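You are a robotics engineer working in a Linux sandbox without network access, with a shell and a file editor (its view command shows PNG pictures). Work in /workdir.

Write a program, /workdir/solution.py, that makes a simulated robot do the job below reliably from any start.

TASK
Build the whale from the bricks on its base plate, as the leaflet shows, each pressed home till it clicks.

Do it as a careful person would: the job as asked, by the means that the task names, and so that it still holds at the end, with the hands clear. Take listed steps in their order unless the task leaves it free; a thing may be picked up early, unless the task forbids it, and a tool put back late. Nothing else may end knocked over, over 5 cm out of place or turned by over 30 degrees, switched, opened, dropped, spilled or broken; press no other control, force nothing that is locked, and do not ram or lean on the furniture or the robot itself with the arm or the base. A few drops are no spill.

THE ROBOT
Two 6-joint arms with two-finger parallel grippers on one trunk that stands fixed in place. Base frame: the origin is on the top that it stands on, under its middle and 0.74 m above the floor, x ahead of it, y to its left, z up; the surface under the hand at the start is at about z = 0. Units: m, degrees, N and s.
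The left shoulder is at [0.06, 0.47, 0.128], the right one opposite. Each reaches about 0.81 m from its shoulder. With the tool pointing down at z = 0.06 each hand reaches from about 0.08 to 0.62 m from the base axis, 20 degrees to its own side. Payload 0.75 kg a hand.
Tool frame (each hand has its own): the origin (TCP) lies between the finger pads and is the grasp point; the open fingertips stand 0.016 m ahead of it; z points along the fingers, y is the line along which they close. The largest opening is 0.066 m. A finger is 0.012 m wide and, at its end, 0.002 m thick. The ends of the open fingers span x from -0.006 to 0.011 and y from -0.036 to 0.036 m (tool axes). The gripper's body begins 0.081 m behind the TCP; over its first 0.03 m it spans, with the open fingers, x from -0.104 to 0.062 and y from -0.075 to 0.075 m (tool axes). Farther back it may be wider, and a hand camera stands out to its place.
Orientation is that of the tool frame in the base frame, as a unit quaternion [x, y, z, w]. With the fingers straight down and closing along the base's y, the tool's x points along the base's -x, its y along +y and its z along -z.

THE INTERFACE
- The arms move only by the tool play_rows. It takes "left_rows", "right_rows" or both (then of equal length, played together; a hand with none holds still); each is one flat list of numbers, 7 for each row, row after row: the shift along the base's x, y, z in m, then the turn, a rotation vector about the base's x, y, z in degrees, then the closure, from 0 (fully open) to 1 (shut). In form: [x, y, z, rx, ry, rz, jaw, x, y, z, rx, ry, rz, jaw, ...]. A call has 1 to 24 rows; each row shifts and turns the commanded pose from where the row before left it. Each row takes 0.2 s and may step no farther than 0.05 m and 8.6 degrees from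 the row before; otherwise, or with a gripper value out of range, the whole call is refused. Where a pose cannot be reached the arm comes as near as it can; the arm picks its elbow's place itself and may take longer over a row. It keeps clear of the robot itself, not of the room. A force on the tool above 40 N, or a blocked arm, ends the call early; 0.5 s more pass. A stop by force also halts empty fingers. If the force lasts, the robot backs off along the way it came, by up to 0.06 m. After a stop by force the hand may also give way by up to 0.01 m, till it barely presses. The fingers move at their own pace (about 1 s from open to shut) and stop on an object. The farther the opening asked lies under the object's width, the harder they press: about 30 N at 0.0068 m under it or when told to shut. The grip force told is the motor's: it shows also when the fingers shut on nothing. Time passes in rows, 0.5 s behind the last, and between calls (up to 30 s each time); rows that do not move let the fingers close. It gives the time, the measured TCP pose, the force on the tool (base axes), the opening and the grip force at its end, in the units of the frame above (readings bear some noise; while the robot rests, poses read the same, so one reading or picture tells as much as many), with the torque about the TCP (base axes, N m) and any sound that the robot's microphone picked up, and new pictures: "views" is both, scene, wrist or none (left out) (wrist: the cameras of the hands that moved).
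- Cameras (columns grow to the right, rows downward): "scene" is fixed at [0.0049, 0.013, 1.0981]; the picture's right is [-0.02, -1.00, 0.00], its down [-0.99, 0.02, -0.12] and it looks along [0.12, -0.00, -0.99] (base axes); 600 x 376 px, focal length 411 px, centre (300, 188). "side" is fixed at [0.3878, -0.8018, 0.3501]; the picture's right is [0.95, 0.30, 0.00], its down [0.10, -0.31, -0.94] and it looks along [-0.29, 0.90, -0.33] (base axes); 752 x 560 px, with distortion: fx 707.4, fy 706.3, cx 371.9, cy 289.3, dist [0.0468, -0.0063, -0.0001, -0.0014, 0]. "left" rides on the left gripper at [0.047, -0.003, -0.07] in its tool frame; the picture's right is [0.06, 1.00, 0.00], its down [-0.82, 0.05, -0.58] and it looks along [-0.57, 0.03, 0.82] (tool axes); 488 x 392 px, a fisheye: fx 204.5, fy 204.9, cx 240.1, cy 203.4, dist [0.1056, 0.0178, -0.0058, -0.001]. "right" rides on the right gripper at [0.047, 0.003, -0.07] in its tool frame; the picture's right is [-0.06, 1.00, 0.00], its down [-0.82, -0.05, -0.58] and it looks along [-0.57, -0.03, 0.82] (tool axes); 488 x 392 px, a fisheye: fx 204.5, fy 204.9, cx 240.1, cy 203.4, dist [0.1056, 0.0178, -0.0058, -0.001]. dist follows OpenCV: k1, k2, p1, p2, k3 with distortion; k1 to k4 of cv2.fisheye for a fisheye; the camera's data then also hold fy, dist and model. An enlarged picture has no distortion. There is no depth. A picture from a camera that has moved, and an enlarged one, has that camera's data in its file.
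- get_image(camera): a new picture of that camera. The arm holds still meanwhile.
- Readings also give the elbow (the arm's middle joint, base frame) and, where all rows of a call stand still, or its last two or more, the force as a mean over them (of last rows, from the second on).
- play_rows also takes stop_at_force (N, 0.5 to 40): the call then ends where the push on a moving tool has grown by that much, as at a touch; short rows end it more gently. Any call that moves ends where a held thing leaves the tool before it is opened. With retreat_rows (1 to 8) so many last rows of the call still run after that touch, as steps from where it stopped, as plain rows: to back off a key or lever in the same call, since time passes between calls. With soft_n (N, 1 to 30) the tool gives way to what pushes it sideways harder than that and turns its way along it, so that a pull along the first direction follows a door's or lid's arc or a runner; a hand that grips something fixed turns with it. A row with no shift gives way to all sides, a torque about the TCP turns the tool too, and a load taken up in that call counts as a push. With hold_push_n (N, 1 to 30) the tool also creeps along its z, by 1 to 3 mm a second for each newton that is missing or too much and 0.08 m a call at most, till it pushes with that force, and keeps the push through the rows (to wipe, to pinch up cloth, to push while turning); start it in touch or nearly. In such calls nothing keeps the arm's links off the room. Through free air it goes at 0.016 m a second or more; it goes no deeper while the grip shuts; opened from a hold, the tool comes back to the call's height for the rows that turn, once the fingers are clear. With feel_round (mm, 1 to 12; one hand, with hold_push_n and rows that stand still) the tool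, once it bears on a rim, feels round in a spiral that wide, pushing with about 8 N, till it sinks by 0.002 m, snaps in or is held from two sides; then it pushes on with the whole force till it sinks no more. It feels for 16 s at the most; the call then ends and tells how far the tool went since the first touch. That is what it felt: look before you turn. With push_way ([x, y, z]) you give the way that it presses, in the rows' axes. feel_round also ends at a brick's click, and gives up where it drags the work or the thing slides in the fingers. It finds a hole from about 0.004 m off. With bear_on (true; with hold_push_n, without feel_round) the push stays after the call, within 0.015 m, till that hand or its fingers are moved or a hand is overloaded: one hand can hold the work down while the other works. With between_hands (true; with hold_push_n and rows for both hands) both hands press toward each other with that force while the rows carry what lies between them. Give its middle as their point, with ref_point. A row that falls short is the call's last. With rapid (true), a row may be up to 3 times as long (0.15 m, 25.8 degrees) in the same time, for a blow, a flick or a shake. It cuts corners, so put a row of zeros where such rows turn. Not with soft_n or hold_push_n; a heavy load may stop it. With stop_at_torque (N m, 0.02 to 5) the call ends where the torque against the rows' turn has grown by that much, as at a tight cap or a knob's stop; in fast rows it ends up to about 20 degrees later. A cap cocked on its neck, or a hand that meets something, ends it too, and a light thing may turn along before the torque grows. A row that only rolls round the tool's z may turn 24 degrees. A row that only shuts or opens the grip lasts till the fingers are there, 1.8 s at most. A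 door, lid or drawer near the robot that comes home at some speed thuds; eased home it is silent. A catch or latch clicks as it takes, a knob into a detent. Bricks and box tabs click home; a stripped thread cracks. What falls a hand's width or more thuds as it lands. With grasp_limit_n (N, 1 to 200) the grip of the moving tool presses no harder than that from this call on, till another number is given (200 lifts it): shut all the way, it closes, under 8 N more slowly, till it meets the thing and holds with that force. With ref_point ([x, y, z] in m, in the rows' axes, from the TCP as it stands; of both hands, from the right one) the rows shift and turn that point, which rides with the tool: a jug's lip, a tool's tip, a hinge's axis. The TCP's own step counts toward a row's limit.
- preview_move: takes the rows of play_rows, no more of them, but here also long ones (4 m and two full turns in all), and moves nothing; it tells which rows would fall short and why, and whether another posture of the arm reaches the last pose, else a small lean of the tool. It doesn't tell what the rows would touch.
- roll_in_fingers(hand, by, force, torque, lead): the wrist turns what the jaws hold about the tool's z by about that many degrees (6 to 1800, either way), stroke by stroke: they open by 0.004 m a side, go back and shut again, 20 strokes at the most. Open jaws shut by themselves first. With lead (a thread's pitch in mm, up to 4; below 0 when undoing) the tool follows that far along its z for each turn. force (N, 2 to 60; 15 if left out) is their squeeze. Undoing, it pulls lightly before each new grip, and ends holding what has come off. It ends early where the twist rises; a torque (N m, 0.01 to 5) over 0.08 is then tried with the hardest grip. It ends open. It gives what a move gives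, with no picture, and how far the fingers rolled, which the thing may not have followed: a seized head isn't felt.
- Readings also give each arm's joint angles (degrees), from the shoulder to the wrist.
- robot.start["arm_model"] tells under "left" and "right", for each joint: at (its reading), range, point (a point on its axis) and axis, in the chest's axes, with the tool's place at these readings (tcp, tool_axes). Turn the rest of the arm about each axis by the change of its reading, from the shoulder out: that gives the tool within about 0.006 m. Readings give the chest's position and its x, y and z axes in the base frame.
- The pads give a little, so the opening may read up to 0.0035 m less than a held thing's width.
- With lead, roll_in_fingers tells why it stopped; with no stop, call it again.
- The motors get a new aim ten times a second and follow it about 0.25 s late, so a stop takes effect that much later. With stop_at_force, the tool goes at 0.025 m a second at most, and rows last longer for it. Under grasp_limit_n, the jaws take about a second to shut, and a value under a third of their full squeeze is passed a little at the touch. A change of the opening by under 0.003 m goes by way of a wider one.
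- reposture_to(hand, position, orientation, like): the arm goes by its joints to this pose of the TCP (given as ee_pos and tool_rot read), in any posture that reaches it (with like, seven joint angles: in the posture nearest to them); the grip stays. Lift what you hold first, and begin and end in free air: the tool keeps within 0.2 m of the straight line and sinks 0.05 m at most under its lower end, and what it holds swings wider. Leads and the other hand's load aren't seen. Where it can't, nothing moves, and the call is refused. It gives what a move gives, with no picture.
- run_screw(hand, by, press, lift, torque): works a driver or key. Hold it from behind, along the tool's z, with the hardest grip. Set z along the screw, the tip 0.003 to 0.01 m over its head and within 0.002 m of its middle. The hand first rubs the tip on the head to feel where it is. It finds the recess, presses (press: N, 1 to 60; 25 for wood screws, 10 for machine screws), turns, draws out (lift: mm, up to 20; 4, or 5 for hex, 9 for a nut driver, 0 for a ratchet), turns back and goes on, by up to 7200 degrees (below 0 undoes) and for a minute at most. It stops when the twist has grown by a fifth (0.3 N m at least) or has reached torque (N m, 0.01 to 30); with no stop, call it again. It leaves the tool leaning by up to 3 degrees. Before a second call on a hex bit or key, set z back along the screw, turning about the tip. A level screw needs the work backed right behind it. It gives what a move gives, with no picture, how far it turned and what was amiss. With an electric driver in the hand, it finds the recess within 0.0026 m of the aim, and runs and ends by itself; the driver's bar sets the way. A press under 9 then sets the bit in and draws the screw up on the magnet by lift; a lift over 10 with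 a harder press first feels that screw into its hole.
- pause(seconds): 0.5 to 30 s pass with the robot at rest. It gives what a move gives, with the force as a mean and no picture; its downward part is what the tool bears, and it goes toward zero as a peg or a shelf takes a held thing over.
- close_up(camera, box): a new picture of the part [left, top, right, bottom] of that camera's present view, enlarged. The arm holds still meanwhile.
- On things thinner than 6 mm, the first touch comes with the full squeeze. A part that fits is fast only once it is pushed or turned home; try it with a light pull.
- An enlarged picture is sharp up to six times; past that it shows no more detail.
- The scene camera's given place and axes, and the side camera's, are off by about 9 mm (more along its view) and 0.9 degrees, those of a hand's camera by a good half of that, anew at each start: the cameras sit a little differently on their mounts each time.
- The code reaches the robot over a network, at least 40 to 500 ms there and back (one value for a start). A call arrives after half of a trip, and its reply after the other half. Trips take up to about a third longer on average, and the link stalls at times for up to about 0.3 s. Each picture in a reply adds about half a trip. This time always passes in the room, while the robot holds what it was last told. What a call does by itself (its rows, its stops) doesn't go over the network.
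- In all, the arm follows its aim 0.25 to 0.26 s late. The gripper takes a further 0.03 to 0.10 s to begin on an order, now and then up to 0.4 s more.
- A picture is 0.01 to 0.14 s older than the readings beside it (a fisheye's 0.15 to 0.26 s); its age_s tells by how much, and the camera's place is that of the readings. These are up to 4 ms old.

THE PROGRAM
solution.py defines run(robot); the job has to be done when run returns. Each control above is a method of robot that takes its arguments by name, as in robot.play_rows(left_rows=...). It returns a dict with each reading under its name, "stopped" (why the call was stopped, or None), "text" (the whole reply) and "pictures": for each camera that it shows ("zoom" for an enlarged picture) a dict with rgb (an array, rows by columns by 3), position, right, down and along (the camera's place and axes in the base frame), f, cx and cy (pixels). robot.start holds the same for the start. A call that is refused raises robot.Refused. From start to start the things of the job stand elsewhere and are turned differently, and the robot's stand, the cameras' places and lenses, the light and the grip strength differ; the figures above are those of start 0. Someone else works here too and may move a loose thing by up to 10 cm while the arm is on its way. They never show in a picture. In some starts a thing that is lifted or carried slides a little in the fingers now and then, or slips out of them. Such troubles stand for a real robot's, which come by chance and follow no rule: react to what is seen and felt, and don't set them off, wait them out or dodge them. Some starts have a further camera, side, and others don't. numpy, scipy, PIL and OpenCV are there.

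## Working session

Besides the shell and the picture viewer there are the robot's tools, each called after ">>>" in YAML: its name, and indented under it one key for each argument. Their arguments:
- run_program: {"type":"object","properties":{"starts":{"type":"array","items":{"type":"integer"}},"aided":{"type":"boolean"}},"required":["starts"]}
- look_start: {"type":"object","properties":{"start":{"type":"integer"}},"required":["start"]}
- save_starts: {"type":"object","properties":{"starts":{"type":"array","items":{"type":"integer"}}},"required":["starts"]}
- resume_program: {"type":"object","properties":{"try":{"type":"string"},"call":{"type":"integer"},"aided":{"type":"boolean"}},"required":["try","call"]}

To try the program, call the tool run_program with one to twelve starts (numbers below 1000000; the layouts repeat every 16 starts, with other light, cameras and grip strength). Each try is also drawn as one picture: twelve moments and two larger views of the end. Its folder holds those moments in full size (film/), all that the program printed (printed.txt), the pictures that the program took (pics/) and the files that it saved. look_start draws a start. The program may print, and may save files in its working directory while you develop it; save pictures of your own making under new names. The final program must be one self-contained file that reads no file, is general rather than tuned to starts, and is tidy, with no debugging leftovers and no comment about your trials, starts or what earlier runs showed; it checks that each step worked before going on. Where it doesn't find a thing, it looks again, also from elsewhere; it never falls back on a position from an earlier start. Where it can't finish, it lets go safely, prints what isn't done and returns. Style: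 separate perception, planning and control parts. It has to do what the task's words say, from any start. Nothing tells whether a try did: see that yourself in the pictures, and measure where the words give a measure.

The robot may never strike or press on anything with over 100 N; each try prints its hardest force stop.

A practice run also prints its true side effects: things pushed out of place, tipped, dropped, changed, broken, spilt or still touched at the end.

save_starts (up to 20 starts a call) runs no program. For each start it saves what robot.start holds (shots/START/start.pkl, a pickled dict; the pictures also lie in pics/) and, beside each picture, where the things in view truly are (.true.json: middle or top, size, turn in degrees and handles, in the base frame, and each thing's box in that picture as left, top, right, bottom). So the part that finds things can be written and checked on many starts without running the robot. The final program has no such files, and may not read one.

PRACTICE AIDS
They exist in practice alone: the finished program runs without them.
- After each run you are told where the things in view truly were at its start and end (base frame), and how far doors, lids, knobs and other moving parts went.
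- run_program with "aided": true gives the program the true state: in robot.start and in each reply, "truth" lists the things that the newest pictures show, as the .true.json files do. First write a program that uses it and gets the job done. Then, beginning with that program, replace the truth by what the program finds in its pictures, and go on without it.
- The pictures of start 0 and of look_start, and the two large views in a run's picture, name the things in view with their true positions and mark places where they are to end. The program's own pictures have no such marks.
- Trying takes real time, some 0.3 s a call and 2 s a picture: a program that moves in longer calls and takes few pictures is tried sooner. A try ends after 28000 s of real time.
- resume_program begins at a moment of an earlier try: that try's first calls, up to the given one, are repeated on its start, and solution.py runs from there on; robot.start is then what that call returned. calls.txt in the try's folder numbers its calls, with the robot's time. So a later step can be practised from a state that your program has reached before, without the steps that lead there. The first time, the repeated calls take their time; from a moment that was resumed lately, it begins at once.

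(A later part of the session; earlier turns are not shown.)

```bash
cd /workdir && ls && cat src/a_geometry.py src/b_fit.py
```

```text
base0.py
dev.py
exp1.py
exp1b.py
kin0.py
pics
plot.py
runs
shots
solution.py
src
start0
t1.py
t2.py
t3.py
t4.py
t5.py
t6.py
v
import itertools

import cv2
import numpy as np
from scipy.spatial.transform import Rotation

# =============================================================================
# Geometry: poses are 4x4 matrices, lengths are metres, angles are radians
# =============================================================================

MM = 1e-3
DEG = np.pi / 180


def unit(v):
    v = np.asarray(v, float)
    return v / np.maximum(np.linalg.norm(v, axis=-1, keepdims=True), 1e-12)


def wrap(angle, period=2 * np.pi):
    return (angle + period / 2) % period - period / 2


def rot(vector):
    return cv2.Rodrigues(np.asarray(vector, float))[0]


def rotvec(matrix):
    return Rotation.from_matrix(matrix).as_rotvec()


def pose(position=(0, 0, 0), rotation=None):
    out = np.eye(4)
    out[:3, 3] = position
    if rotation is not None:
        out[:3, :3] = rotation
    return out


def flat_pose(x, y, z, yaw=0.0):
    return pose((x, y, z), rot((0, 0, yaw)))


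def inverse(p):
    return pose(-p[:3, :3].T @ p[:3, 3], p[:3, :3].T)


def apply(p, points):
    return np.asarray(points, float) @ p[:3, :3].T + p[:3, 3]


def yaw_of(p):
    return np.arctan2(p[1, 0], p[0, 0])


def tilt_of(p):
    return np.arccos(np.clip(p[2, 2], -1, 1))


def nudged(p, step):
    """The pose shifted by step[:3] and turned about its own origin by step[3:] (outer axes)."""
    return pose(p[:3, 3] + step[:3], rot(step[3:]) @ p[:3, :3])


def difference(a, b):
    """The step that nudges pose b onto pose a."""
    return np.r_[a[:3, 3] - b[:3, 3], rotvec(a[:3, :3] @ b[:3, :3].T)]


# =============================================================================
# The parts
# =============================================================================

PITCH = 16 * MM
BRICK_H = 19.2 * MM
PLATE_H = 6.4 * MM
STUD_H = 4.2 * MM
STUD_R = 4.8 * MM
HOLE_R = 2.9 * MM
SLOPE_LIP = 7.0 * MM
SEAM = 0.25 * MM


class Shape:
    """A part's form. Origin: middle of its foot; x: its length; a slope falls towards +x."""

    def __init__(self, columns, rows, height, form="box"):
        self.columns, self.rows, self.height, self.form = columns, rows, height, form
        self.half = np.array([columns, rows]) * PITCH / 2 - SEAM
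        self.symmetry = 2 * np.pi if form == "slope" else np.pi / 2 if columns == rows else np.pi
        self.studs = PITCH * np.array([(i - (columns - 1) / 2, j - (rows - 1) / 2)
                                       for i in range(1 if form == "slope" else columns)
                                       for j in range(rows)])
        a, b = self.half
        if form == "round":
            angles = np.arange(24) * np.pi / 12
            ring = a * np.c_[np.cos(angles), np.sin(angles)]
            self.outline = ring
            self.corners = np.r_[np.c_[ring, np.zeros(24)], np.c_[ring, np.full(24, height)]]
            self.planes = np.r_[np.c_[ring / a, np.zeros(24), np.full(24, a)],
                                [[0, 0, 1, height], [0, 0, -1, 0]]]
            self.lines = []
            return
        section = [(-a, 0), (a, 0), (a, height), (-a, height)]
        if form == "slope":
            section[2:3] = [(a, SLOPE_LIP), (0, height)]
        n = len(section)
        self.outline = np.array([(-a, -b), (a, -b), (a, b), (-a, b)])
        self.corners = np.array([(x, y, z) for y in (-b, b) for x, z in section])
        planes, self.lines = [], []
        for k in range(n):
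            p, q = self.corners[k], self.corners[(k + 1) % n]
            normal = unit((q[2] - p[2], 0, p[0] - q[0]))
            planes.append(np.r_[normal, normal @ p])
            across = np.array([0, 2 * b, 0])
            self.lines += [(p, q, k, n), (p + across, q + across, k, n + 1), (p, p + across, k, (k - 1) % n)]
        self.planes = np.array(planes + [(0, -1, 0, b), (0, 1, 0, b)])

    def edges(self, eye, spacing=1.2 * MM):
        """Points on the edges that face the eye, their tangents and their kind (0 body, 1 hole, 2 stud)."""
        points, tangents, kinds = [], [], []

        def add(p, t, kind):
            points.append(p)
            tangents.append(np.broadcast_to(t, p.shape))
            kinds.append(np.full(len(p), kind))

        facing = self.planes[:, :3] @ eye > self.planes[:, 3]
        for p, q, one, other in self.lines:
            if facing[one] or facing[other]:
                count = max(2, int(np.linalg.norm(q - p) / spacing))
                add(p + ((np.arange(count) + 0.5) / count)[:, None] * (q - p), unit(q - p), 0)
        if self.form == "round":
            radial, along = circle(int(2 * np.pi * self.half[0] / spacing))
            near = radial @ eye > self.half[0]
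            for level, seen in ((self.height, near | facing[-2]), (0, near | facing[-1])):
                add(radial[seen] * self.half[0] + (0, 0, level), along[seen], 0)
        if eye[2] > self.height + STUD_H:
            radial, along = circle(max(10, int(2 * np.pi * HOLE_R / spacing)))
            centres = np.c_[self.studs, np.full(len(self.studs), self.height)]
            near = (unit((eye - centres) * (1, 1, 0)) @ radial.T).ravel()
            centres = np.repeat(centres, len(radial), 0)
            radial, along = (np.tile(v, (len(self.studs), 1)) for v in (radial, along))
            add(centres + radial * HOLE_R + (0, 0, STUD_H), along, 1)
            add((centres + radial * STUD_R)[near > 0.1], along[near > 0.1], 2)
            add((centres + radial * (STUD_R - 0.1 * MM) + (0, 0, STUD_H - 0.4 * MM))[near < -0.1],
                along[near < -0.1], 2)
        return np.concatenate(points), np.concatenate(tangents), np.concatenate(kinds)

    def hides(self, eye, points, margin=-0.2 * MM):
        """Which of the points this part, grown by the margin, hides from the eye."""
        hidden = convex_hides(self.planes, eye, points, margin)
        top = self.height + STUD_H + margin
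        low = np.flatnonzero(~hidden & (points[:, 2] < top - 0.3 * MM))
        if len(low) and eye[2] > top:
            p = points[low]
            slant = (eye - p)[:, :2] / (eye[2] - p[:, 2:])
            start = p[:, :2] + slant * np.maximum(self.height - p[:, 2:], 0)
            run = p[:, :2] + slant * (top - p[:, 2:]) - start
            offset = self.studs[None] - start[:, None]
            share = np.clip((offset * run[:, None]).sum(2) / ((run ** 2).sum(1)[:, None] + 1e-12), 0, 1)
            gap = ((offset - share[..., None] * run[:, None]) ** 2).sum(2)
            hidden[low] = gap.min(1) < (STUD_R + margin) ** 2
        return hidden


def circle(count):
    angles = (np.arange(count) + 0.5) * 2 * np.pi / count
    c, s, zero = np.cos(angles), np.sin(angles), np.zeros(count)
    return np.c_[c, s, zero], np.c_[-s, c, zero]


def convex_hides(planes, eye, points, margin):
    """Which sight lines from the points to the eye cross the solid planes[:, :3] @ p <= planes[:, 3]."""
    room = planes[:, 3] + margin - points @ planes[:, :3].T
    rate = (eye - points) @ planes[:, :3].T
    share = room / np.where(np.abs(rate) < 1e-12, 1e-12, rate)
    enter = np.where(rate < 0, share, 0).max(1)
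    leave = np.where(rate >= 0, share, 1).min(1)
    return np.maximum(enter, 0) < np.minimum(leave, 1)


class Body:
    """Parts that are fixed to each other: a list of (shape, pose in the body's frame)."""

    def __init__(self, members):
        self.members = list(members)

    def hides(self, eye, points, margin=-0.2 * MM):
        hidden = np.zeros(len(points), bool)
        for shape, place in self.members:
            back = inverse(place)
            hidden[~hidden] = shape.hides(apply(back, eye), apply(back, points[~hidden]), margin)
        return hidden

    def edges(self, eye, spacing=1.2 * MM):
        found = []
        for shape, place in self.members:
            p, t, kind = shape.edges(apply(inverse(place), eye), spacing)
            found.append((apply(place, p), t @ place[:3, :3].T, kind))
        points, tangents, kinds = (np.concatenate(x) for x in zip(*found))
        seen = ~self.hides(eye, points + unit(eye - points) * 0.1 * MM)
        return points[seen], tangents[seen], kinds[seen]

    def corners(self):
        return np.concatenate([apply(place, shape.corners) for shape, place in self.members])


def single(shape):
    return Body([(shape, np.eye(4))])


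# =============================================================================
# Perception: pictures and the fit of a known form to their edges
# =============================================================================

class Picture:
    """A picture with its camera. `frame` is the camera's pose (right, down, along) in the base frame."""

    def __init__(self, data):
        self.rgb = np.ascontiguousarray(data["rgb"])
        self.frame = pose(data["position"], Rotation.from_matrix(
            np.c_[data["right"], data["down"], data["along"]]).as_matrix())
        self.focal = np.array([data["f"], data.get("fy", data["f"])], float)
        self.centre = np.array([data["cx"], data["cy"]], float) - PIXEL_CENTRE
        self.size = np.array(self.rgb.shape[1::-1])
        self.model, self.dist = data.get("model"), data.get("dist")
        self._gradients = {}

    def project(self, points):
        """Pixels of points given in the camera's frame."""
        points = np.asarray(points, float)
        xy, z = points[..., :2], points[..., 2:]
        if self.model == "fisheye":
            radius = np.maximum(np.linalg.norm(xy, axis=-1, keepdims=True), 1e-9)
            angle = np.minimum(np.arctan2(radius, z), 1.5)
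            flat = xy / radius * angle * np.polyval([*self.dist[::-1], 1], angle ** 2)
        else:
            flat = xy / np.maximum(z, 1e-3)
            if self.model == "radial":
                square = np.minimum((flat ** 2).sum(-1, keepdims=True), 2)
                flat = flat * (1 + self.dist[0] * square + self.dist[1] * square ** 2)
        return flat * self.focal + self.centre

    def contains(self, pixels, border=2):
        return ((pixels >= border) & (pixels <= self.size - 1 - border)).all(-1)

    def gradients(self, blur):
        """Gradients along x and y of the three colours, on a scale where shade and light count alike."""
        if blur not in self._gradients:
            tone = np.log(cv2.GaussianBlur(self.rgb.astype(np.float32), (0, 0), blur) + 12)
            self._gradients[blur] = [cv2.Sobel(tone, cv2.CV_32F, *d, scale=blur / 8) for d in ((1, 0), (0, 1))]
        return self._gradients[blur]


PIXEL_CENTRE = 0.5
WEAK_EDGE = 0.025


def sample(image, pixels):
    pixels = np.asarray(pixels, np.float32)
    return cv2.remap(image, pixels[..., 0], pixels[..., 1], cv2.INTER_LINEAR, borderMode=cv2.BORDER_REPLICATE)


class Fit:
    """Where a body lies in a camera's frame, and how well its edges bear that out."""

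    def __init__(self, place, score=0.0, count=0, information=None, kind_scores=(0, 0, 0)):
        self.pose, self.score, self.count = place, score, count
        self.information, self.kind_scores = information, kind_scores


def visible_edges(picture, body, place, hidden, spacing):
    points, tangents, kinds = body.edges(inverse(place)[:3, 3], spacing)
    seen = apply(place, points)
    keep = picture.contains(picture.project(seen), 3)
    if hidden is not None:
        keep[keep] = ~hidden(seen[keep])
    return points[keep], tangents[keep], kinds[keep]


def edge_candidates(picture, pixels, normals, reach, blur):
    """Along each normal: the offsets of the picture's edges and how much each one counts."""
    steps = np.arange(-np.ceil(reach) - 1, np.ceil(reach) + 1.01, 0.5 if reach < 5 else 1.0)
    grid = pixels[:, None] + steps[:, None] * normals[:, None]
    gx, gy = (sample(g, grid) for g in picture.gradients(blur))
    nx, ny = normals[:, None, :1].astype(np.float32), normals[:, None, 1:].astype(np.float32)
    across = np.sqrt(((gx * nx + gy * ny) ** 2).sum(2))
    along = np.sqrt(((gx * ny - gy * nx) ** 2).sum(2))
    left, middle, right = across[:, :-2], across[:, 1:-1], across[:, 2:]
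    peak = (middle > left) & (middle >= right)
    shift = 0.5 * (left - right) / np.minimum(left + right - 2 * middle, -1e-9)
    clean = np.maximum(middle - 1.5 * along[:, 1:-1], 0)
    strength = np.where(peak, clean ** 2 / (clean ** 2 + WEAK_EDGE ** 2), 0)
    strength *= np.sqrt(middle / (across.max(1, keepdims=True) + 1e-9))
    return steps[1:-1] + np.clip(shift, -1, 1) * (steps[1] - steps[0]), strength


def fit_edges(picture, body, place, spread, hidden=None, prior=None, widths=(1.2, 0.6, 0.3, 0.15), spacing=1.2):
    """Pull the body's pose (camera frame) onto the picture's edges, searching ever narrower (widths in mm).

    `spread` is the 6x6 information of the prior pose; `hidden` tells which points other things cover.
    """
    prior = place if prior is None else prior
    scale = picture.focal[0] / np.linalg.norm(place[:3, 3]) * MM
    for width in widths:
        sigma = max(width * scale, 0.6)
        points, tangents, kinds = visible_edges(picture, body, place, hidden, spacing * MM)
        if len(points) < 20:
            return Fit(place)
        seen = apply(place, points)
        pixels = picture.project(seen)
        normals = unit(picture.project(seen + 1e-4 * tangents @ place[:3, :3].T) - pixels) @ [[0, 1], [-1, 0]]
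        offsets, strength = edge_candidates(picture, pixels, normals, 3 * sigma, 1.0 if sigma < 2.5 else 1.5)
        slope = np.stack([((picture.project(seen + 1e-5 * axis) - pixels) * normals).sum(1) / 1e-5
                          for axis in np.eye(3)], 1)
        jacobian = np.c_[slope, np.cross(seen - place[:3, 3], slope)]
        moved, away = np.zeros(6), difference(place, prior)
        for _ in range(10):
            miss = offsets - (jacobian @ moved)[:, None]
            match = strength * np.exp(-0.5 * (miss / sigma) ** 2)
            share = match / (match.sum(1, keepdims=True) + 0.25)
            weight = 1 / (2.0 * sigma) ** 2
            information = weight * (jacobian.T * share.sum(1)) @ jacobian
            moved += np.linalg.solve(information + spread,
                                     weight * jacobian.T @ (share * miss).sum(1) - spread @ (away + moved))
        place = nudged(place, moved)
    best = match.max(1)
    kind_scores = [best[kinds == k].mean() if (kinds == k).any() else 0.0 for k in range(3)]
    return Fit(place, best.mean(), len(best), information, kind_scores)


def information_of(shift, turn, axes=np.eye(3)):
    """Information matrix of a pose known within `shift` and `turn` along and about the given axes."""
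    out = np.zeros((6, 6))
    out[:3, :3] = (axes / np.broadcast_to(shift, 3) ** 2) @ axes.T
    out[3:, 3:] = (axes / np.broadcast_to(turn, 3) ** 2) @ axes.T
    return out


def direction_field(image):
    """Edge directions of a picture as a two-channel field, alike for either polarity."""
    tone = np.log(cv2.GaussianBlur(image.astype(np.float32), (0, 0), 0.8) + 12)
    gx, gy = (cv2.Sobel(tone, cv2.CV_32F, *d, scale=1 / 8) for d in ((1, 0), (0, 1)))
    xx, yy, xy = (gx * gx).sum(2), (gy * gy).sum(2), (gx * gy).sum(2)
    norm = xx + yy + (2 * WEAK_EDGE) ** 2
    return np.dstack([(xx - yy) / norm, 2 * xy / norm])


def search_edges(picture, body, place, level, reach, yaws, lifts=(0.0,), hidden=None, cell=0.6 * MM, keep=3):
    """Best poses of the body, slid up to `reach` in its plane, turned by `yaws` and raised by `lifts`.

    The picture is laid out on the plane `level` above the body's foot and matched with the body's edges.
    """
    eye = inverse(place)[:3, 3]
    radius = 1.1 * np.linalg.norm(body.corners()[:, :2], axis=1).max() + 8 * MM
    inner, slide = int(radius / cell), int(reach / cell)
    axis = np.arange(-inner - slide, inner + slide + 1) * cell
    ground = apply(place, np.dstack([*np.meshgrid(axis, axis), np.full((len(axis),) * 2, level)]))
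    pixels = picture.project(ground)
    scale = picture.focal[0] / np.linalg.norm(place[:3, 3]) * cell
    source = cv2.GaussianBlur(picture.rgb, (0, 0), 0.35 * scale) if scale > 1.5 else picture.rgb
    field = direction_field(sample(source, pixels))
    valid = picture.contains(pixels)
    if hidden is not None:
        coarse = ground[::3, ::3]
        covered = hidden(coarse.reshape(-1, 3)).reshape(coarse.shape[:2])
        valid &= ~np.repeat(np.repeat(covered, 3, 0), 3, 1)[:len(axis), :len(axis)]
    field = cv2.GaussianBlur(field * valid[..., None], (0, 0), 0.7)
    found = []
    for yaw in yaws:
        turn = flat_pose(0, 0, 0, yaw)
        points, tangents, _ = body.edges(apply(inverse(turn), eye), 1.5 * cell)
        for lift in lifts:
            raised = unit(eye) * lift
            a, b = (apply(turn, p) + raised - eye for p in (points, points + 1e-4 * tangents))
            a, b = (eye[:2] + v[:, :2] * (level - eye[2]) / v[:, 2:] for v in (a, b))
            t = unit(b - a)
            index = np.clip(np.round(a / cell).astype(int) + inner, 0, 2 * inner)
            template = np.zeros((2 * inner + 1, 2 * inner + 1, 2), np.float32)
            np.add.at(template, (index[:, 1], index[:, 0]),
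                      np.c_[t[:, 1] ** 2 - t[:, 0] ** 2, -2 * t[:, 0] * t[:, 1]] / len(a))
            scores = cv2.matchTemplate(field, template, cv2.TM_CCORR)
            for _ in range(min(keep, 2)):
                _, score, _, at = cv2.minMaxLoc(scores)
                shift = np.r_[(np.array(at) - slide) * cell, 0] * (1 - raised[2] / (eye[2] - level))
                found.append((score, place @ pose(shift + raised) @ turn))
                cv2.circle(scores, at, int(4 * MM / cell), -1.0, -1)
    found.sort(key=lambda item: -item[0])
    return found[:keep]
```

```bash
cd /workdir && cat src/c_hand.py src/e_arm.py exp1.py exp1b.py dev.py plot.py
```

```text
# =============================================================================
# Perception: the robot's own fingers, and where its hands truly are
# =============================================================================

OPEN_WIDTH = 66 * MM
TIP_AHEAD = 16 * MM
TIP_HALF = 4.9 * MM
TIP_THICK = 1.8 * MM
TAPER_FAR, TAPER_NEAR, TAPER_IN, TAPER_OUT = 0.363, 0.2, 0.102, 0.445


class Fingers:
    """The two tapered fingers at one opening. Origin: between their tips; axes: the tool's."""

    def __init__(self, opening):
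        self.gap = opening / 2

    def edges(self, eye, spacing):
        near, far = np.array([TIP_HALF, self.gap, 0]), np.array([-TIP_HALF, self.gap, 0])
        outer = near + (0, TIP_THICK, 0)
        lines = [(near, far), (far, far + 30 * MM * np.array([-TAPER_FAR, TAPER_IN, -1])),
                 (outer, outer + 20 * MM * np.array([TAPER_NEAR, TAPER_OUT, -1]))]
        lines += [(p * (1, -1, 1), q * (1, -1, 1)) for p, q in lines]
        share = np.linspace(0.1, 0.9, 24)[:, None]
        points = np.concatenate([p + share * (q - p) for p, q in lines])
        tangents = np.repeat([unit(q - p) for p, q in lines], len(share), 0)
        return points, tangents, np.zeros(len(points), int)

    def hides(self, eye, points, margin=0.5 * MM):
        planes = np.array([(0, 0, 1, 0), (0, -1, -TAPER_IN, -self.gap), (0, 1, TAPER_OUT, self.gap + TIP_THICK),
                           (-1, 0, TAPER_FAR, TIP_HALF), (1, 0, TAPER_NEAR, TIP_HALF)], float)
        return (convex_hides(planes, eye, points, margin)
                | convex_hides(planes * (1, -1, 1, 1), eye, points, margin))


def cover(*things):
    """A test of which points (camera frame) are hidden by any of the (body, pose in camera frame, margin)."""
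    def hidden(points):
        out = np.zeros(len(points), bool)
        for body, place, margin in things:
            back = inverse(place)
            out[~out] = body.hides(back[:3, 3], apply(back, points[~out]), margin)
        return out
    return hidden


def find_fingertips(pictures, expected):
    """Pose of the fingertips in a hand camera's frame, from (picture, opening) pairs, and the fit's score."""
    picture, opening = pictures[-1]
    points, tangents, _ = Fingers(opening).edges(None, None)
    starts = []
    for shift in itertools.product(np.arange(-16, 17, 1.0), np.arange(-16, 17, 1.0), (-10, -5, 0, 5, 10)):
        starts.append(np.array(shift) * MM)
    starts = np.array(starts)
    total = np.zeros(len(starts))
    for picture, opening in pictures:
        points, tangents, _ = (v[::3] for v in Fingers(opening).edges(None, None))
        seen = apply(expected, points)
        normals = unit(picture.project(seen + 1e-4 * tangents @ expected[:3, :3].T)
                       - picture.project(seen)) @ [[0, 1], [-1, 0]]
        pixels = picture.project(seen + starts[:, None])
        gx, gy = (sample(g.sum(2), pixels) for g in picture.gradients(3.0))
        total += np.minimum(np.abs(gx * normals[:, 0] + gy * normals[:, 1]), 0.6).mean(1)
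    place = pose(starts[total.argmax()]) @ expected
    loose = information_of(8 * MM, 0.4 * DEG)
    for widths in ((1.5, 0.8), (0.5, 0.3), (0.2,)):
        fits = [fit_edges(picture, Fingers(opening), place, loose, widths=widths) for picture, opening in pictures]
        fits = [f for f in fits if f.information is not None]
        turned = np.r_[np.zeros(3), difference(expected, place)[3:]]
        step = np.linalg.solve(loose + sum(f.information for f in fits),
                               loose @ turned + sum(f.information @ difference(f.pose, place) for f in fits))
        place = nudged(place, step)
    return place, np.mean([f.score for f in fits])


class Chain:
    """An arm's kinematics as the robot reports them; the end of the chain lies between the fingertips."""

    JOINTS = [0, 1, 3, 4, 5, 6]

    def __init__(self, start, side):
        model = start["arm_model"][side]
        chest = pose(start["chest position"], Rotation.from_matrix(np.array(start["chest axes"]).T).as_matrix())
        self.home = np.array(model["at"])[self.JOINTS] * DEG
        self.limits = np.array(model["range"])[self.JOINTS] * DEG
        self.points = apply(chest, np.array(model["point"])[self.JOINTS])
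        self.axes = unit(np.array(model["axis"])[self.JOINTS] @ chest[:3, :3].T)
        self.tool = chest @ pose(model["tcp"], Rotation.from_matrix(np.array(model["tool_axes"]).T).as_matrix())
        self.shoulder = self.points[1]

    def forward(self, joints):
        """The fingertips' pose and its Jacobian."""
        carried, axes, points = np.eye(4), [], []
        for axis, point, angle in zip(self.axes, self.points, joints - self.home):
            axes.append(carried[:3, :3] @ axis)
            points.append(apply(carried, point))
            turn = rot(axis * angle)
            carried = carried @ pose(point - turn @ point, turn)
        tips = carried @ self.tool @ TCP_TO_TIPS
        return tips, np.r_[np.cross(axes, tips[:3, 3] - points).T, np.transpose(axes)]

    def solve(self, target, joints):
        """Joint angles near the given ones that bring the fingertips to the target, and the distance left."""
        joints = np.array(joints, float)
        for _ in range(40):
            tips, jacobian = self.forward(joints)
            miss = difference(target, tips)
            if np.abs(miss).max() < 1e-6:
                break
            step = np.linalg.solve(jacobian.T @ jacobian + 1e-5 * np.eye(6), jacobian.T @ miss)
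            joints += step * min(1.0, 0.4 / np.abs(step).max())
        return joints, np.linalg.norm(miss[:3])


TCP_TO_TIPS = pose((0, 0, TIP_AHEAD))


class Calibration:
    """Offsets of an arm's joint readings, learnt from its camera's looks at things that lie flat."""

    OFFSET_SPREAD = np.array([0.7, 0.7, 1.0, 3.0, 3.0, 3.0]) * DEG
    LOOK_SPREAD = np.array([1 * MM, 1 * MM, 1.5 * MM, 0.5 * DEG, 0.5 * DEG, 0.7 * DEG])

    def __init__(self, chain):
        self.chain = chain
        self.offsets = np.zeros(6)
        self.tracks = {}

    def add(self, track, joints, seen, floor=None):
        """A thing was seen at `seen` from the fingertips; looks of one track show it at one place."""
        self.tracks.setdefault(track, []).append((joints, seen, floor))
        for _ in range(2):
            self._improve()

    def _improve(self):
        normal = np.diag(self.OFFSET_SPREAD ** -2)
        pull = -normal @ self.offsets
        for looks in list(self.tracks.values())[-30:]:
            rows, misses, anchor = [], [], None
            for joints, seen, floor in looks[-4:]:
                tips, jacobian = self.chain.forward(joints + self.offsets)
                thing = tips @ seen
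                if anchor is None:
                    anchor = flat_pose(*thing[:2, 3], thing[2, 3] if floor is None else floor, yaw_of(thing))
                jacobian[:3] += np.cross(jacobian[3:].T, thing[:3, 3] - tips[:3, 3]).T
                free = np.eye(6)[:, [0, 1, 5] if floor is not None else [0, 1, 2, 5]]
                miss = difference(anchor, thing)
                miss[5] = wrap(miss[5], np.pi / 2)
                weight = 1 / self.LOOK_SPREAD
                rows.append((jacobian * weight[:, None], free * weight[:, None]))
                misses.append(miss * weight)
            width = min(free.shape[1] for _, free in rows)
            if any(free.shape[1] != width for _, free in rows):
                continue
            jacobian, free = (np.concatenate(x) for x in zip(*rows))
            keep = np.eye(len(free)) - free @ np.linalg.pinv(free)
            jacobian, miss = keep @ jacobian, keep @ np.concatenate(misses)
            trust = 1 / (1 + (miss / 3) ** 2) if len(self.tracks) > 2 else np.ones(len(miss))
            normal += (jacobian.T * trust) @ jacobian
            pull += (jacobian.T * trust) @ miss
        self.offsets = self.offsets + np.linalg.solve(normal, pull)


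# =============================================================================
# Control: one arm
# =============================================================================

def hand_down(x, y, z, yaw):
    """Fingertip pose with the fingers straight down; at yaw 0 they close along y, the camera on the -x side."""
    return flat_pose(x, y, z, yaw) @ pose(rotation=np.diag([-1.0, 1.0, -1.0]))


def hand_yaw(tips):
    return np.arctan2(-tips[0, 1], tips[1, 1])


class Arm:
    """Moves the fingertips of one arm, allowing for the joints' offsets and for their friction."""

    PLAY = np.array([0.28, 0.65, 0.35, 0.12, 0.15, 0.3]) * DEG
    FINEST = np.array([0.02, 0.04, 0.04, 0.05, 0.05, 0.1]) * DEG
    ROW_SHIFT, ROW_TURN, MOST_ROWS = 0.045, 8.0 * DEG, 24

    def __init__(self, robot, side):
        self.robot, self.side = robot, side
        self.chain = Chain(robot.start, side)
        self.calibration = Calibration(self.chain)
        self.lens = Picture(robot.start["pictures"][side])
        self.told_mount = inverse(self.chain.forward(self.chain.home)[0]) @ self.lens.frame
        self.mount = self.told_mount
        self.joints = self.chain.home
        self.read(robot.start)
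        self.aim = self.joints.copy()
        self.closure = 1 - self.opening / OPEN_WIDTH

    def read(self, reply):
        self.reply = reply
        tcp = pose(reply[self.side + "_ee_pos"], Rotation.from_quat(reply[self.side + "_tool_rot"]).as_matrix())
        guess = np.array(reply[self.side + "_joint angles"])[Chain.JOINTS] * DEG
        self.joints = self.chain.solve(tcp @ TCP_TO_TIPS, guess)[0]
        self.opening = reply[self.side + "_grip_width"]
        self.force = np.array(reply[self.side + "_force"])

    @property
    def tips(self):
        return self.chain.forward(self.joints + self.calibration.offsets)[0]

    def joints_for(self, tips, near=None):
        near = self.joints if near is None else near
        offsets = self.calibration.offsets
        return self.chain.solve(tips, near + offsets)[0] - offsets

    def set_opening(self, opening):
        self.closure = float(np.clip(1 - opening / OPEN_WIDTH, 0, 1))

    def rows_to(self, start, goal, step):
        """Rows that carry the aim from one set of joint angles to another, along a straight line."""
        a, b = (self.chain.forward(q)[0] @ inverse(TCP_TO_TIPS) for q in (start, goal))
        change = difference(b, a)
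        count = int(np.ceil(max(np.linalg.norm(change[:3]) / step, np.linalg.norm(change[3:]) / self.ROW_TURN, 0.5)))
        return [[*(change[:3] / count), *(change[3:] / count / DEG), self.closure]] * count

    def still(self, count):
        return [[0.0] * 6 + [self.closure]] * count

    def play(self, rows, **options):
        for first in range(0, len(rows), self.MOST_ROWS):
            flat = [float(v) for row in rows[first:first + self.MOST_ROWS] for v in row]
            self.read(self.robot.play_rows(**{self.side + "_rows": flat}, **options))
            if self.reply["stopped"]:
                break
        return self.reply

    def move(self, tips, step=ROW_SHIFT, settle=1, **options):
        """Go straight to the pose through free air. Returns the step that is left."""
        self.drive(self.joints_for(tips), step, settle, **options)
        return difference(tips, self.tips)

    def drive(self, goal, step=ROW_SHIFT, settle=1, **options):
        """Each joint that has to turn is aimed past its goal by the play that friction leaves."""
        before, way = self.joints, goal - self.joints
        lead = np.where(np.abs(way) > self.FINEST, np.sign(way) * self.PLAY, self.aim - before)
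        aim = np.where(np.abs(way) > self.FINEST, goal, before) + lead
        self.play(self.rows_to(self.aim, aim, step) + self.still(settle), **options)
        went = self.joints - before
        slid = (went * np.sign(way) > 0.1 * DEG) & (np.abs(way) > self.FINEST)
        self.aim = self.joints + np.where(slid, lead, np.clip(aim - self.joints, -self.PLAY, self.PLAY))

    def grip(self, opening, **options):
        self.set_opening(opening)
        return self.play(self.still(1), **options)

    def look(self, points, border=6):
        """An enlarged picture of the given points (base frame) from the hand camera, with its true place."""
        pixels = self.lens.project(apply(inverse(self.tips @ self.mount), points))
        low, high = pixels.min(0) - border, pixels.max(0) + border
        half = np.clip((high - low).max() / 2, 42, 150)
        middle = np.clip((low + high) / 2, half, self.lens.size - half)
        reply = self.robot.close_up(camera=self.side, box=[int(v) for v in np.r_[middle - half, middle + half]])
        picture = Picture(reply["pictures"]["zoom"])
        self.joints = self.chain.solve(picture.frame @ inverse(self.told_mount), self.joints)[0]
        picture.frame = self.tips @ self.mount
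        return picture

    def finger_cover(self):
        return Fingers(self.opening), inverse(self.mount), 0.7 * MM

import pickle
np.set_printoptions(linewidth=220,suppress=True,precision=2)
LOG=[]
def shape_of(n):
    if 'base' in n: return Shape(10,6,PLATE_H)
    h=PLATE_H if 'plate' in n else BRICK_H
    if 'round' in n: return Shape(2,2,h,'round')
    if 'slop' in n: return Shape(2,2,h,'slope')
    return Shape(6 if 'six' in n else 4 if 'four' in n else 3 if 'three' in n else 2,2,h)
def fmt(d): return '%s %s'%(d[:3]*1e3,d[3:]/DEG)
def calib_fingers(a):
    pics=[]
    for w in (0.06,0.03):
        a.grip(w); a.play(a.still(2))
        pics.append((a.look(apply(a.tips,[(0,-.045,0),(0,.045,0),(0,0,-.02)])),a.opening))
    p,s=find_fingertips(pics,inverse(a.told_mount)); a.mount=inverse(p)
    print('fingers',s,fmt(difference(a.mount,a.told_mount)))
def find(a,pic,body,W,level,reach,yaws,lifts=(0,),others=(),cell=.6e-3):
    T=inverse(pic.frame)@W; hid=cover(a.finger_cover(),*others)
    c=[p for _,p in search_edges(pic,body,T,level,reach,np.array(yaws)*DEG,lifts,hid,cell)] if reach else [T]
    f=max([fit_edges(pic,body,p,information_of(.01,5*DEG),hid) for p in c],key=lambda f:f.score)
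    LOG.append((pic.rgb,pic.focal,pic.centre,body.members and [(s.columns,s.rows,s.height,s.form,p) for s,p in body.members],f.pose,a.opening,a.mount))
    return f
def box(W,body,m):
    c=body.corners();lo,hi=c.min(0)-[m,m,0],c.max(0)+[m,m,STUD_H]
    return apply(W,list(itertools.product(*zip(lo,hi))))
def tr(T,n): 
    t=[t for t in T if n in t['name']][0]
    return shape_of(t['name']),flat_pose(*t['centre'][:2],t['foot_top_z'][0],t['yaw']*DEG)
def travel(a,x,y,z,yaw):
    t=a.tips; y0=hand_yaw(t)
    if t[2,3]<.085: a.move(hand_down(t[0,3],t[1,3],.095,y0),settle=0)
    a.move(hand_down((x+t[0,3])/2,(y+t[1,3])/2,.095,(y0+yaw)/2),settle=0)
    a.move(hand_down(x,y,max(z+.02,.095),yaw),settle=0); a.move(hand_down(x,y,z,yaw))
def flat(W,z=None): return flat_pose(W[0,3],W[1,3],W[2,3] if z is None else z,yaw_of(W))
def pick(a,sh,W,depth,turn=0,along=0):
    b=single(sh);fl=W[2,3];key=object()
    yaw=wrap(yaw_of(W),np.pi)+turn*np.pi
    a.set_opening(.046); 
    g=apply(W,(along,0,0))
    travel(a,g[0],g[1],fl+sh.height+.035,yaw)
    for k,h in enumerate((.010,-depth)):
        pic=a.look(box(W,b,.02 if k==0 else .006)); 
        f=find(a,pic,b,W,sh.height,.025 if k==0 else .005,(range(-9,10,3) if sh.form!='slope' else list(range(-9,10,3))+list(range(171,190,3))) if k==0 else (0,),(-.008,0,.008) if k==0 else (0,))
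        a.calibration.add(key,a.joints,a.mount@f.pose,fl)
        W=a.tips@a.mount@f.pose
        print(' look %.2f'%f.score,W[:3,3]*1e3,'tilt %.2f'%(tilt_of(W)/DEG),a.calibration.offsets/DEG)
        W=flat(W); yaw=yaw+wrap(yaw_of(W)-yaw,np.pi); g=apply(W,(along,0,sh.height+h))
        G=hand_down(*g,yaw)
        for i in range(3):
            e=a.move(G,step=.015); print('   move err',fmt(e))
            if np.abs(e[:3]).max()<(.003 if k==0 else .001): break
    a.grip(0); print(' grip',a.opening,a.reply[a.side+'_gripper_force'])
    H=inverse(a.tips)@W
    a.move(pose((0,0,.025))@a.tips)
    pic=a.look(box(a.tips@H,b,.006)); f=find(a,pic,b,a.tips@H,sh.height,.005,(-3,0,3),(-.003,0,.003))
    H2=a.mount@f.pose; print(' held %.2f'%f.score,H2[:3,3]*1e3,fmt(difference(H2,H)),a.opening)
    return H2
def see(a,sh,H,asm,B,S,search=False):
    b=single(sh)
    pic=a.look(np.r_[box(a.tips@H,b,.004),box(B@S,b,.02)])
    fh=find(a,pic,b,a.tips@H,sh.height,.004 if search else 0,(0,))
    fb=find(a,pic,asm,B,PLATE_H,.007 if search else 0,(-2,0,2),(-.004,0,.004),others=[(b,fh.pose,.7e-3)],cell=1e-3)
    H2=a.mount@fh.pose;B=a.tips@a.mount@fb.pose
    rel=inverse(S)@inverse(fb.pose)@fh.pose
    e=np.r_[rel[:3,3],rotvec(rel[:3,:3])]
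    print(' see %.2f %.2f'%(fh.score,fb.score),'rel',fmt(e),'| slip',fmt(difference(H2,H)),'B',B[:3,3]*1e3,'%.1f'%(yaw_of(B)/DEG),'F',a.force)
    return H2,B,e
def survey_base(a,asm,B):
    key=object()
    for k,yaw in enumerate((0,50)):
        travel(a,B[0,3],B[1,3],.085,yaw*DEG)
        pic=a.look(box(B,asm,.015))
        f=find(a,pic,asm,B,PLATE_H,.024,(-6,-3,0,3,6),(-.008,0,.008),cell=1e-3)
        a.calibration.add(key,a.joints,a.mount@f.pose,.008); B=a.tips@a.mount@f.pose
        print('base %.2f'%f.score,B[:3,3]*1e3,yaw_of(B)/DEG,tilt_of(B)/DEG,a.calibration.offsets/DEG);B=flat(B)
    return B
def bring(a,sh,H,asm,B,S):
    if abs(wrap(hand_yaw(B@S@inverse(H))))>np.pi/2 and sh.form!='slope': S=S@flat_pose(0,0,0,np.pi)
    G=B@S@pose((0,0,.022))@inverse(H)
    travel(a,*G[:3,3],hand_yaw(G))
    H,B,e=see(a,sh,H,asm,B,S,True)
    return H,B,S
def extra(r): return [l for l in r['text'].split('\n') if not l.startswith(('left','right','chest','clock'))]
def run(robot):
    A=[Arm(robot,'left'),Arm(robot,'right')]
    A[0].move(hand_down(.3,.45,.2,0));A[1].move(hand_down(.3,-.45,.2,0))
    rng=np.random.default_rng(0);out=[]
    for a,sg in zip(A,(1,-1)):
        play=a.play
        def logged(rows,a=a,play=play,**kw):
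            q0=a.joints;r=play(rows,**kw);out.append((a.side,tag,q0,a.joints,np.array(rows),a.force,a.aim));return r
        a.play=logged
        for P in ((.3,.0),(.28,.1),(.35,.02),(.2,.25),(.1,.15),(.4,.4)):
            tag='far';a.move(hand_down(P[0],P[1]*sg,.12,0));
            tag='down';e=a.move(hand_down(P[0],P[1]*sg,.08,0));s='%s %s down %s'%(a.side,P,e[:3]*1e3)
            tag='down2';e=a.move(hand_down(P[0],P[1]*sg,.065,0),step=.008);s+=' %s |'%(e[:3]*1e3)
            for k in range(4):
                G=hand_down(*(np.r_[P[0],P[1]*sg,.065]+rng.normal(size=3)*.002),rng.normal()*.01);tag='fine'
                for i in range(4):
                    e=a.move(G,step=.008);s+=' %.1f/%.1f'%(np.hypot(*e[:2])*1e3,e[2]*1e3)
                s+=' |'
            print(s)
        tag='far';a.move(hand_down(.3,.45*sg,.2,0))
    pickle.dump(out,open('log.pkl','wb'))
import glob,pickle,time,os
import numpy as np
np.set_printoptions(linewidth=220,suppress=True,precision=2)
for f in sorted(glob.glob('/workdir/src/[a-y]_*.py')): exec(compile(open(f).read(),f,'exec'),globals())
def shape_of(n):
    if 'base' in n: return Shape(10,6,PLATE_H)
    h=PLATE_H if 'plate' in n else BRICK_H
    if 'round' in n: return Shape(2,2,h,'round')
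    if 'slop' in n: return Shape(2,2,h,'slope')
    return Shape(6 if 'six' in n else 4 if 'four' in n else 3 if 'three' in n else 2,2,h)
def draw(pic,items,s=1,gamma=0.7):
    im=cv2.resize(((pic.rgb/255.)**gamma*255).astype(np.uint8),None,fx=s,fy=s,interpolation=cv2.INTER_CUBIC)
    for body,T,hid in items:
        P,_,k=visible_edges(pic,body,T,hid,1.2*MM)
        for p in (pic.project(apply(T,P))+.5)*s-.5: cv2.circle(im,tuple(np.round(p*16).astype(int)),8,(255,0,255),-1,cv2.LINE_AA,4)
    return im
def sheet(ims,cols,name='v/l.png',size=None):
    if size: ims=[cv2.resize(i,(size,size),interpolation=cv2.INTER_AREA) for i in ims]
    h=max(i.shape[0] for i in ims);w=max(i.shape[1] for i in ims)
    ims=[np.pad(i,((0,h-i.shape[0]),(0,w-i.shape[1]),(0,0))) for i in ims]
    while len(ims)%cols: ims.append(ims[0]*0)
    cv2.imwrite(name,np.vstack([np.hstack(ims[i:i+cols]) for i in range(0,len(ims),cols)])[:,:,::-1])
def last(n=1): return sorted(glob.glob('/workdir/runs/*'),key=os.path.getmtime)[-n]
import cv2,numpy as np
COL=[(200,0,0),(0,150,0),(0,0,220),(200,140,0),(160,0,180),(0,160,170),(90,90,90)]
def panel(series,title='',w=600,h=200,dots=False):
    im=np.full((h,w,3),255,np.uint8)
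    xs=np.concatenate([s[0] for s in series]);ys=np.concatenate([s[1] for s in series])
    x0,x1,y0,y1=xs.min(),xs.max()+1e-9,ys.min(),ys.max()+1e-9
    f=lambda x,y:np.c_[45+(np.asarray(x)-x0)/(x1-x0)*(w-50),h-15-(np.asarray(y)-y0)/(y1-y0)*(h-30)].astype(np.int32)
    for y in np.linspace(y0,y1,5):
        p=f([x0,x1],[y,y]);cv2.line(im,tuple(p[0]),tuple(p[1]),(225,)*3);cv2.putText(im,'%.2f'%y,(0,p[0][1]+4),0,.35,(0,0,0))
    for x in np.linspace(x0,x1,5): cv2.putText(im,'%.1f'%x,(f([x],[y0])[0][0]-20,h-2),0,.35,(0,0,0))
    for k,s in enumerate(series):
        if dots:
            for p in f(*s[:2]): cv2.circle(im,tuple(p),2,COL[k%7],-1)
        else: cv2.polylines(im,[f(*s[:2])],False,COL[k%7],1,cv2.LINE_AA)
    cv2.putText(im,title,(50,12),0,.45,(0,0,0))
    return im
```

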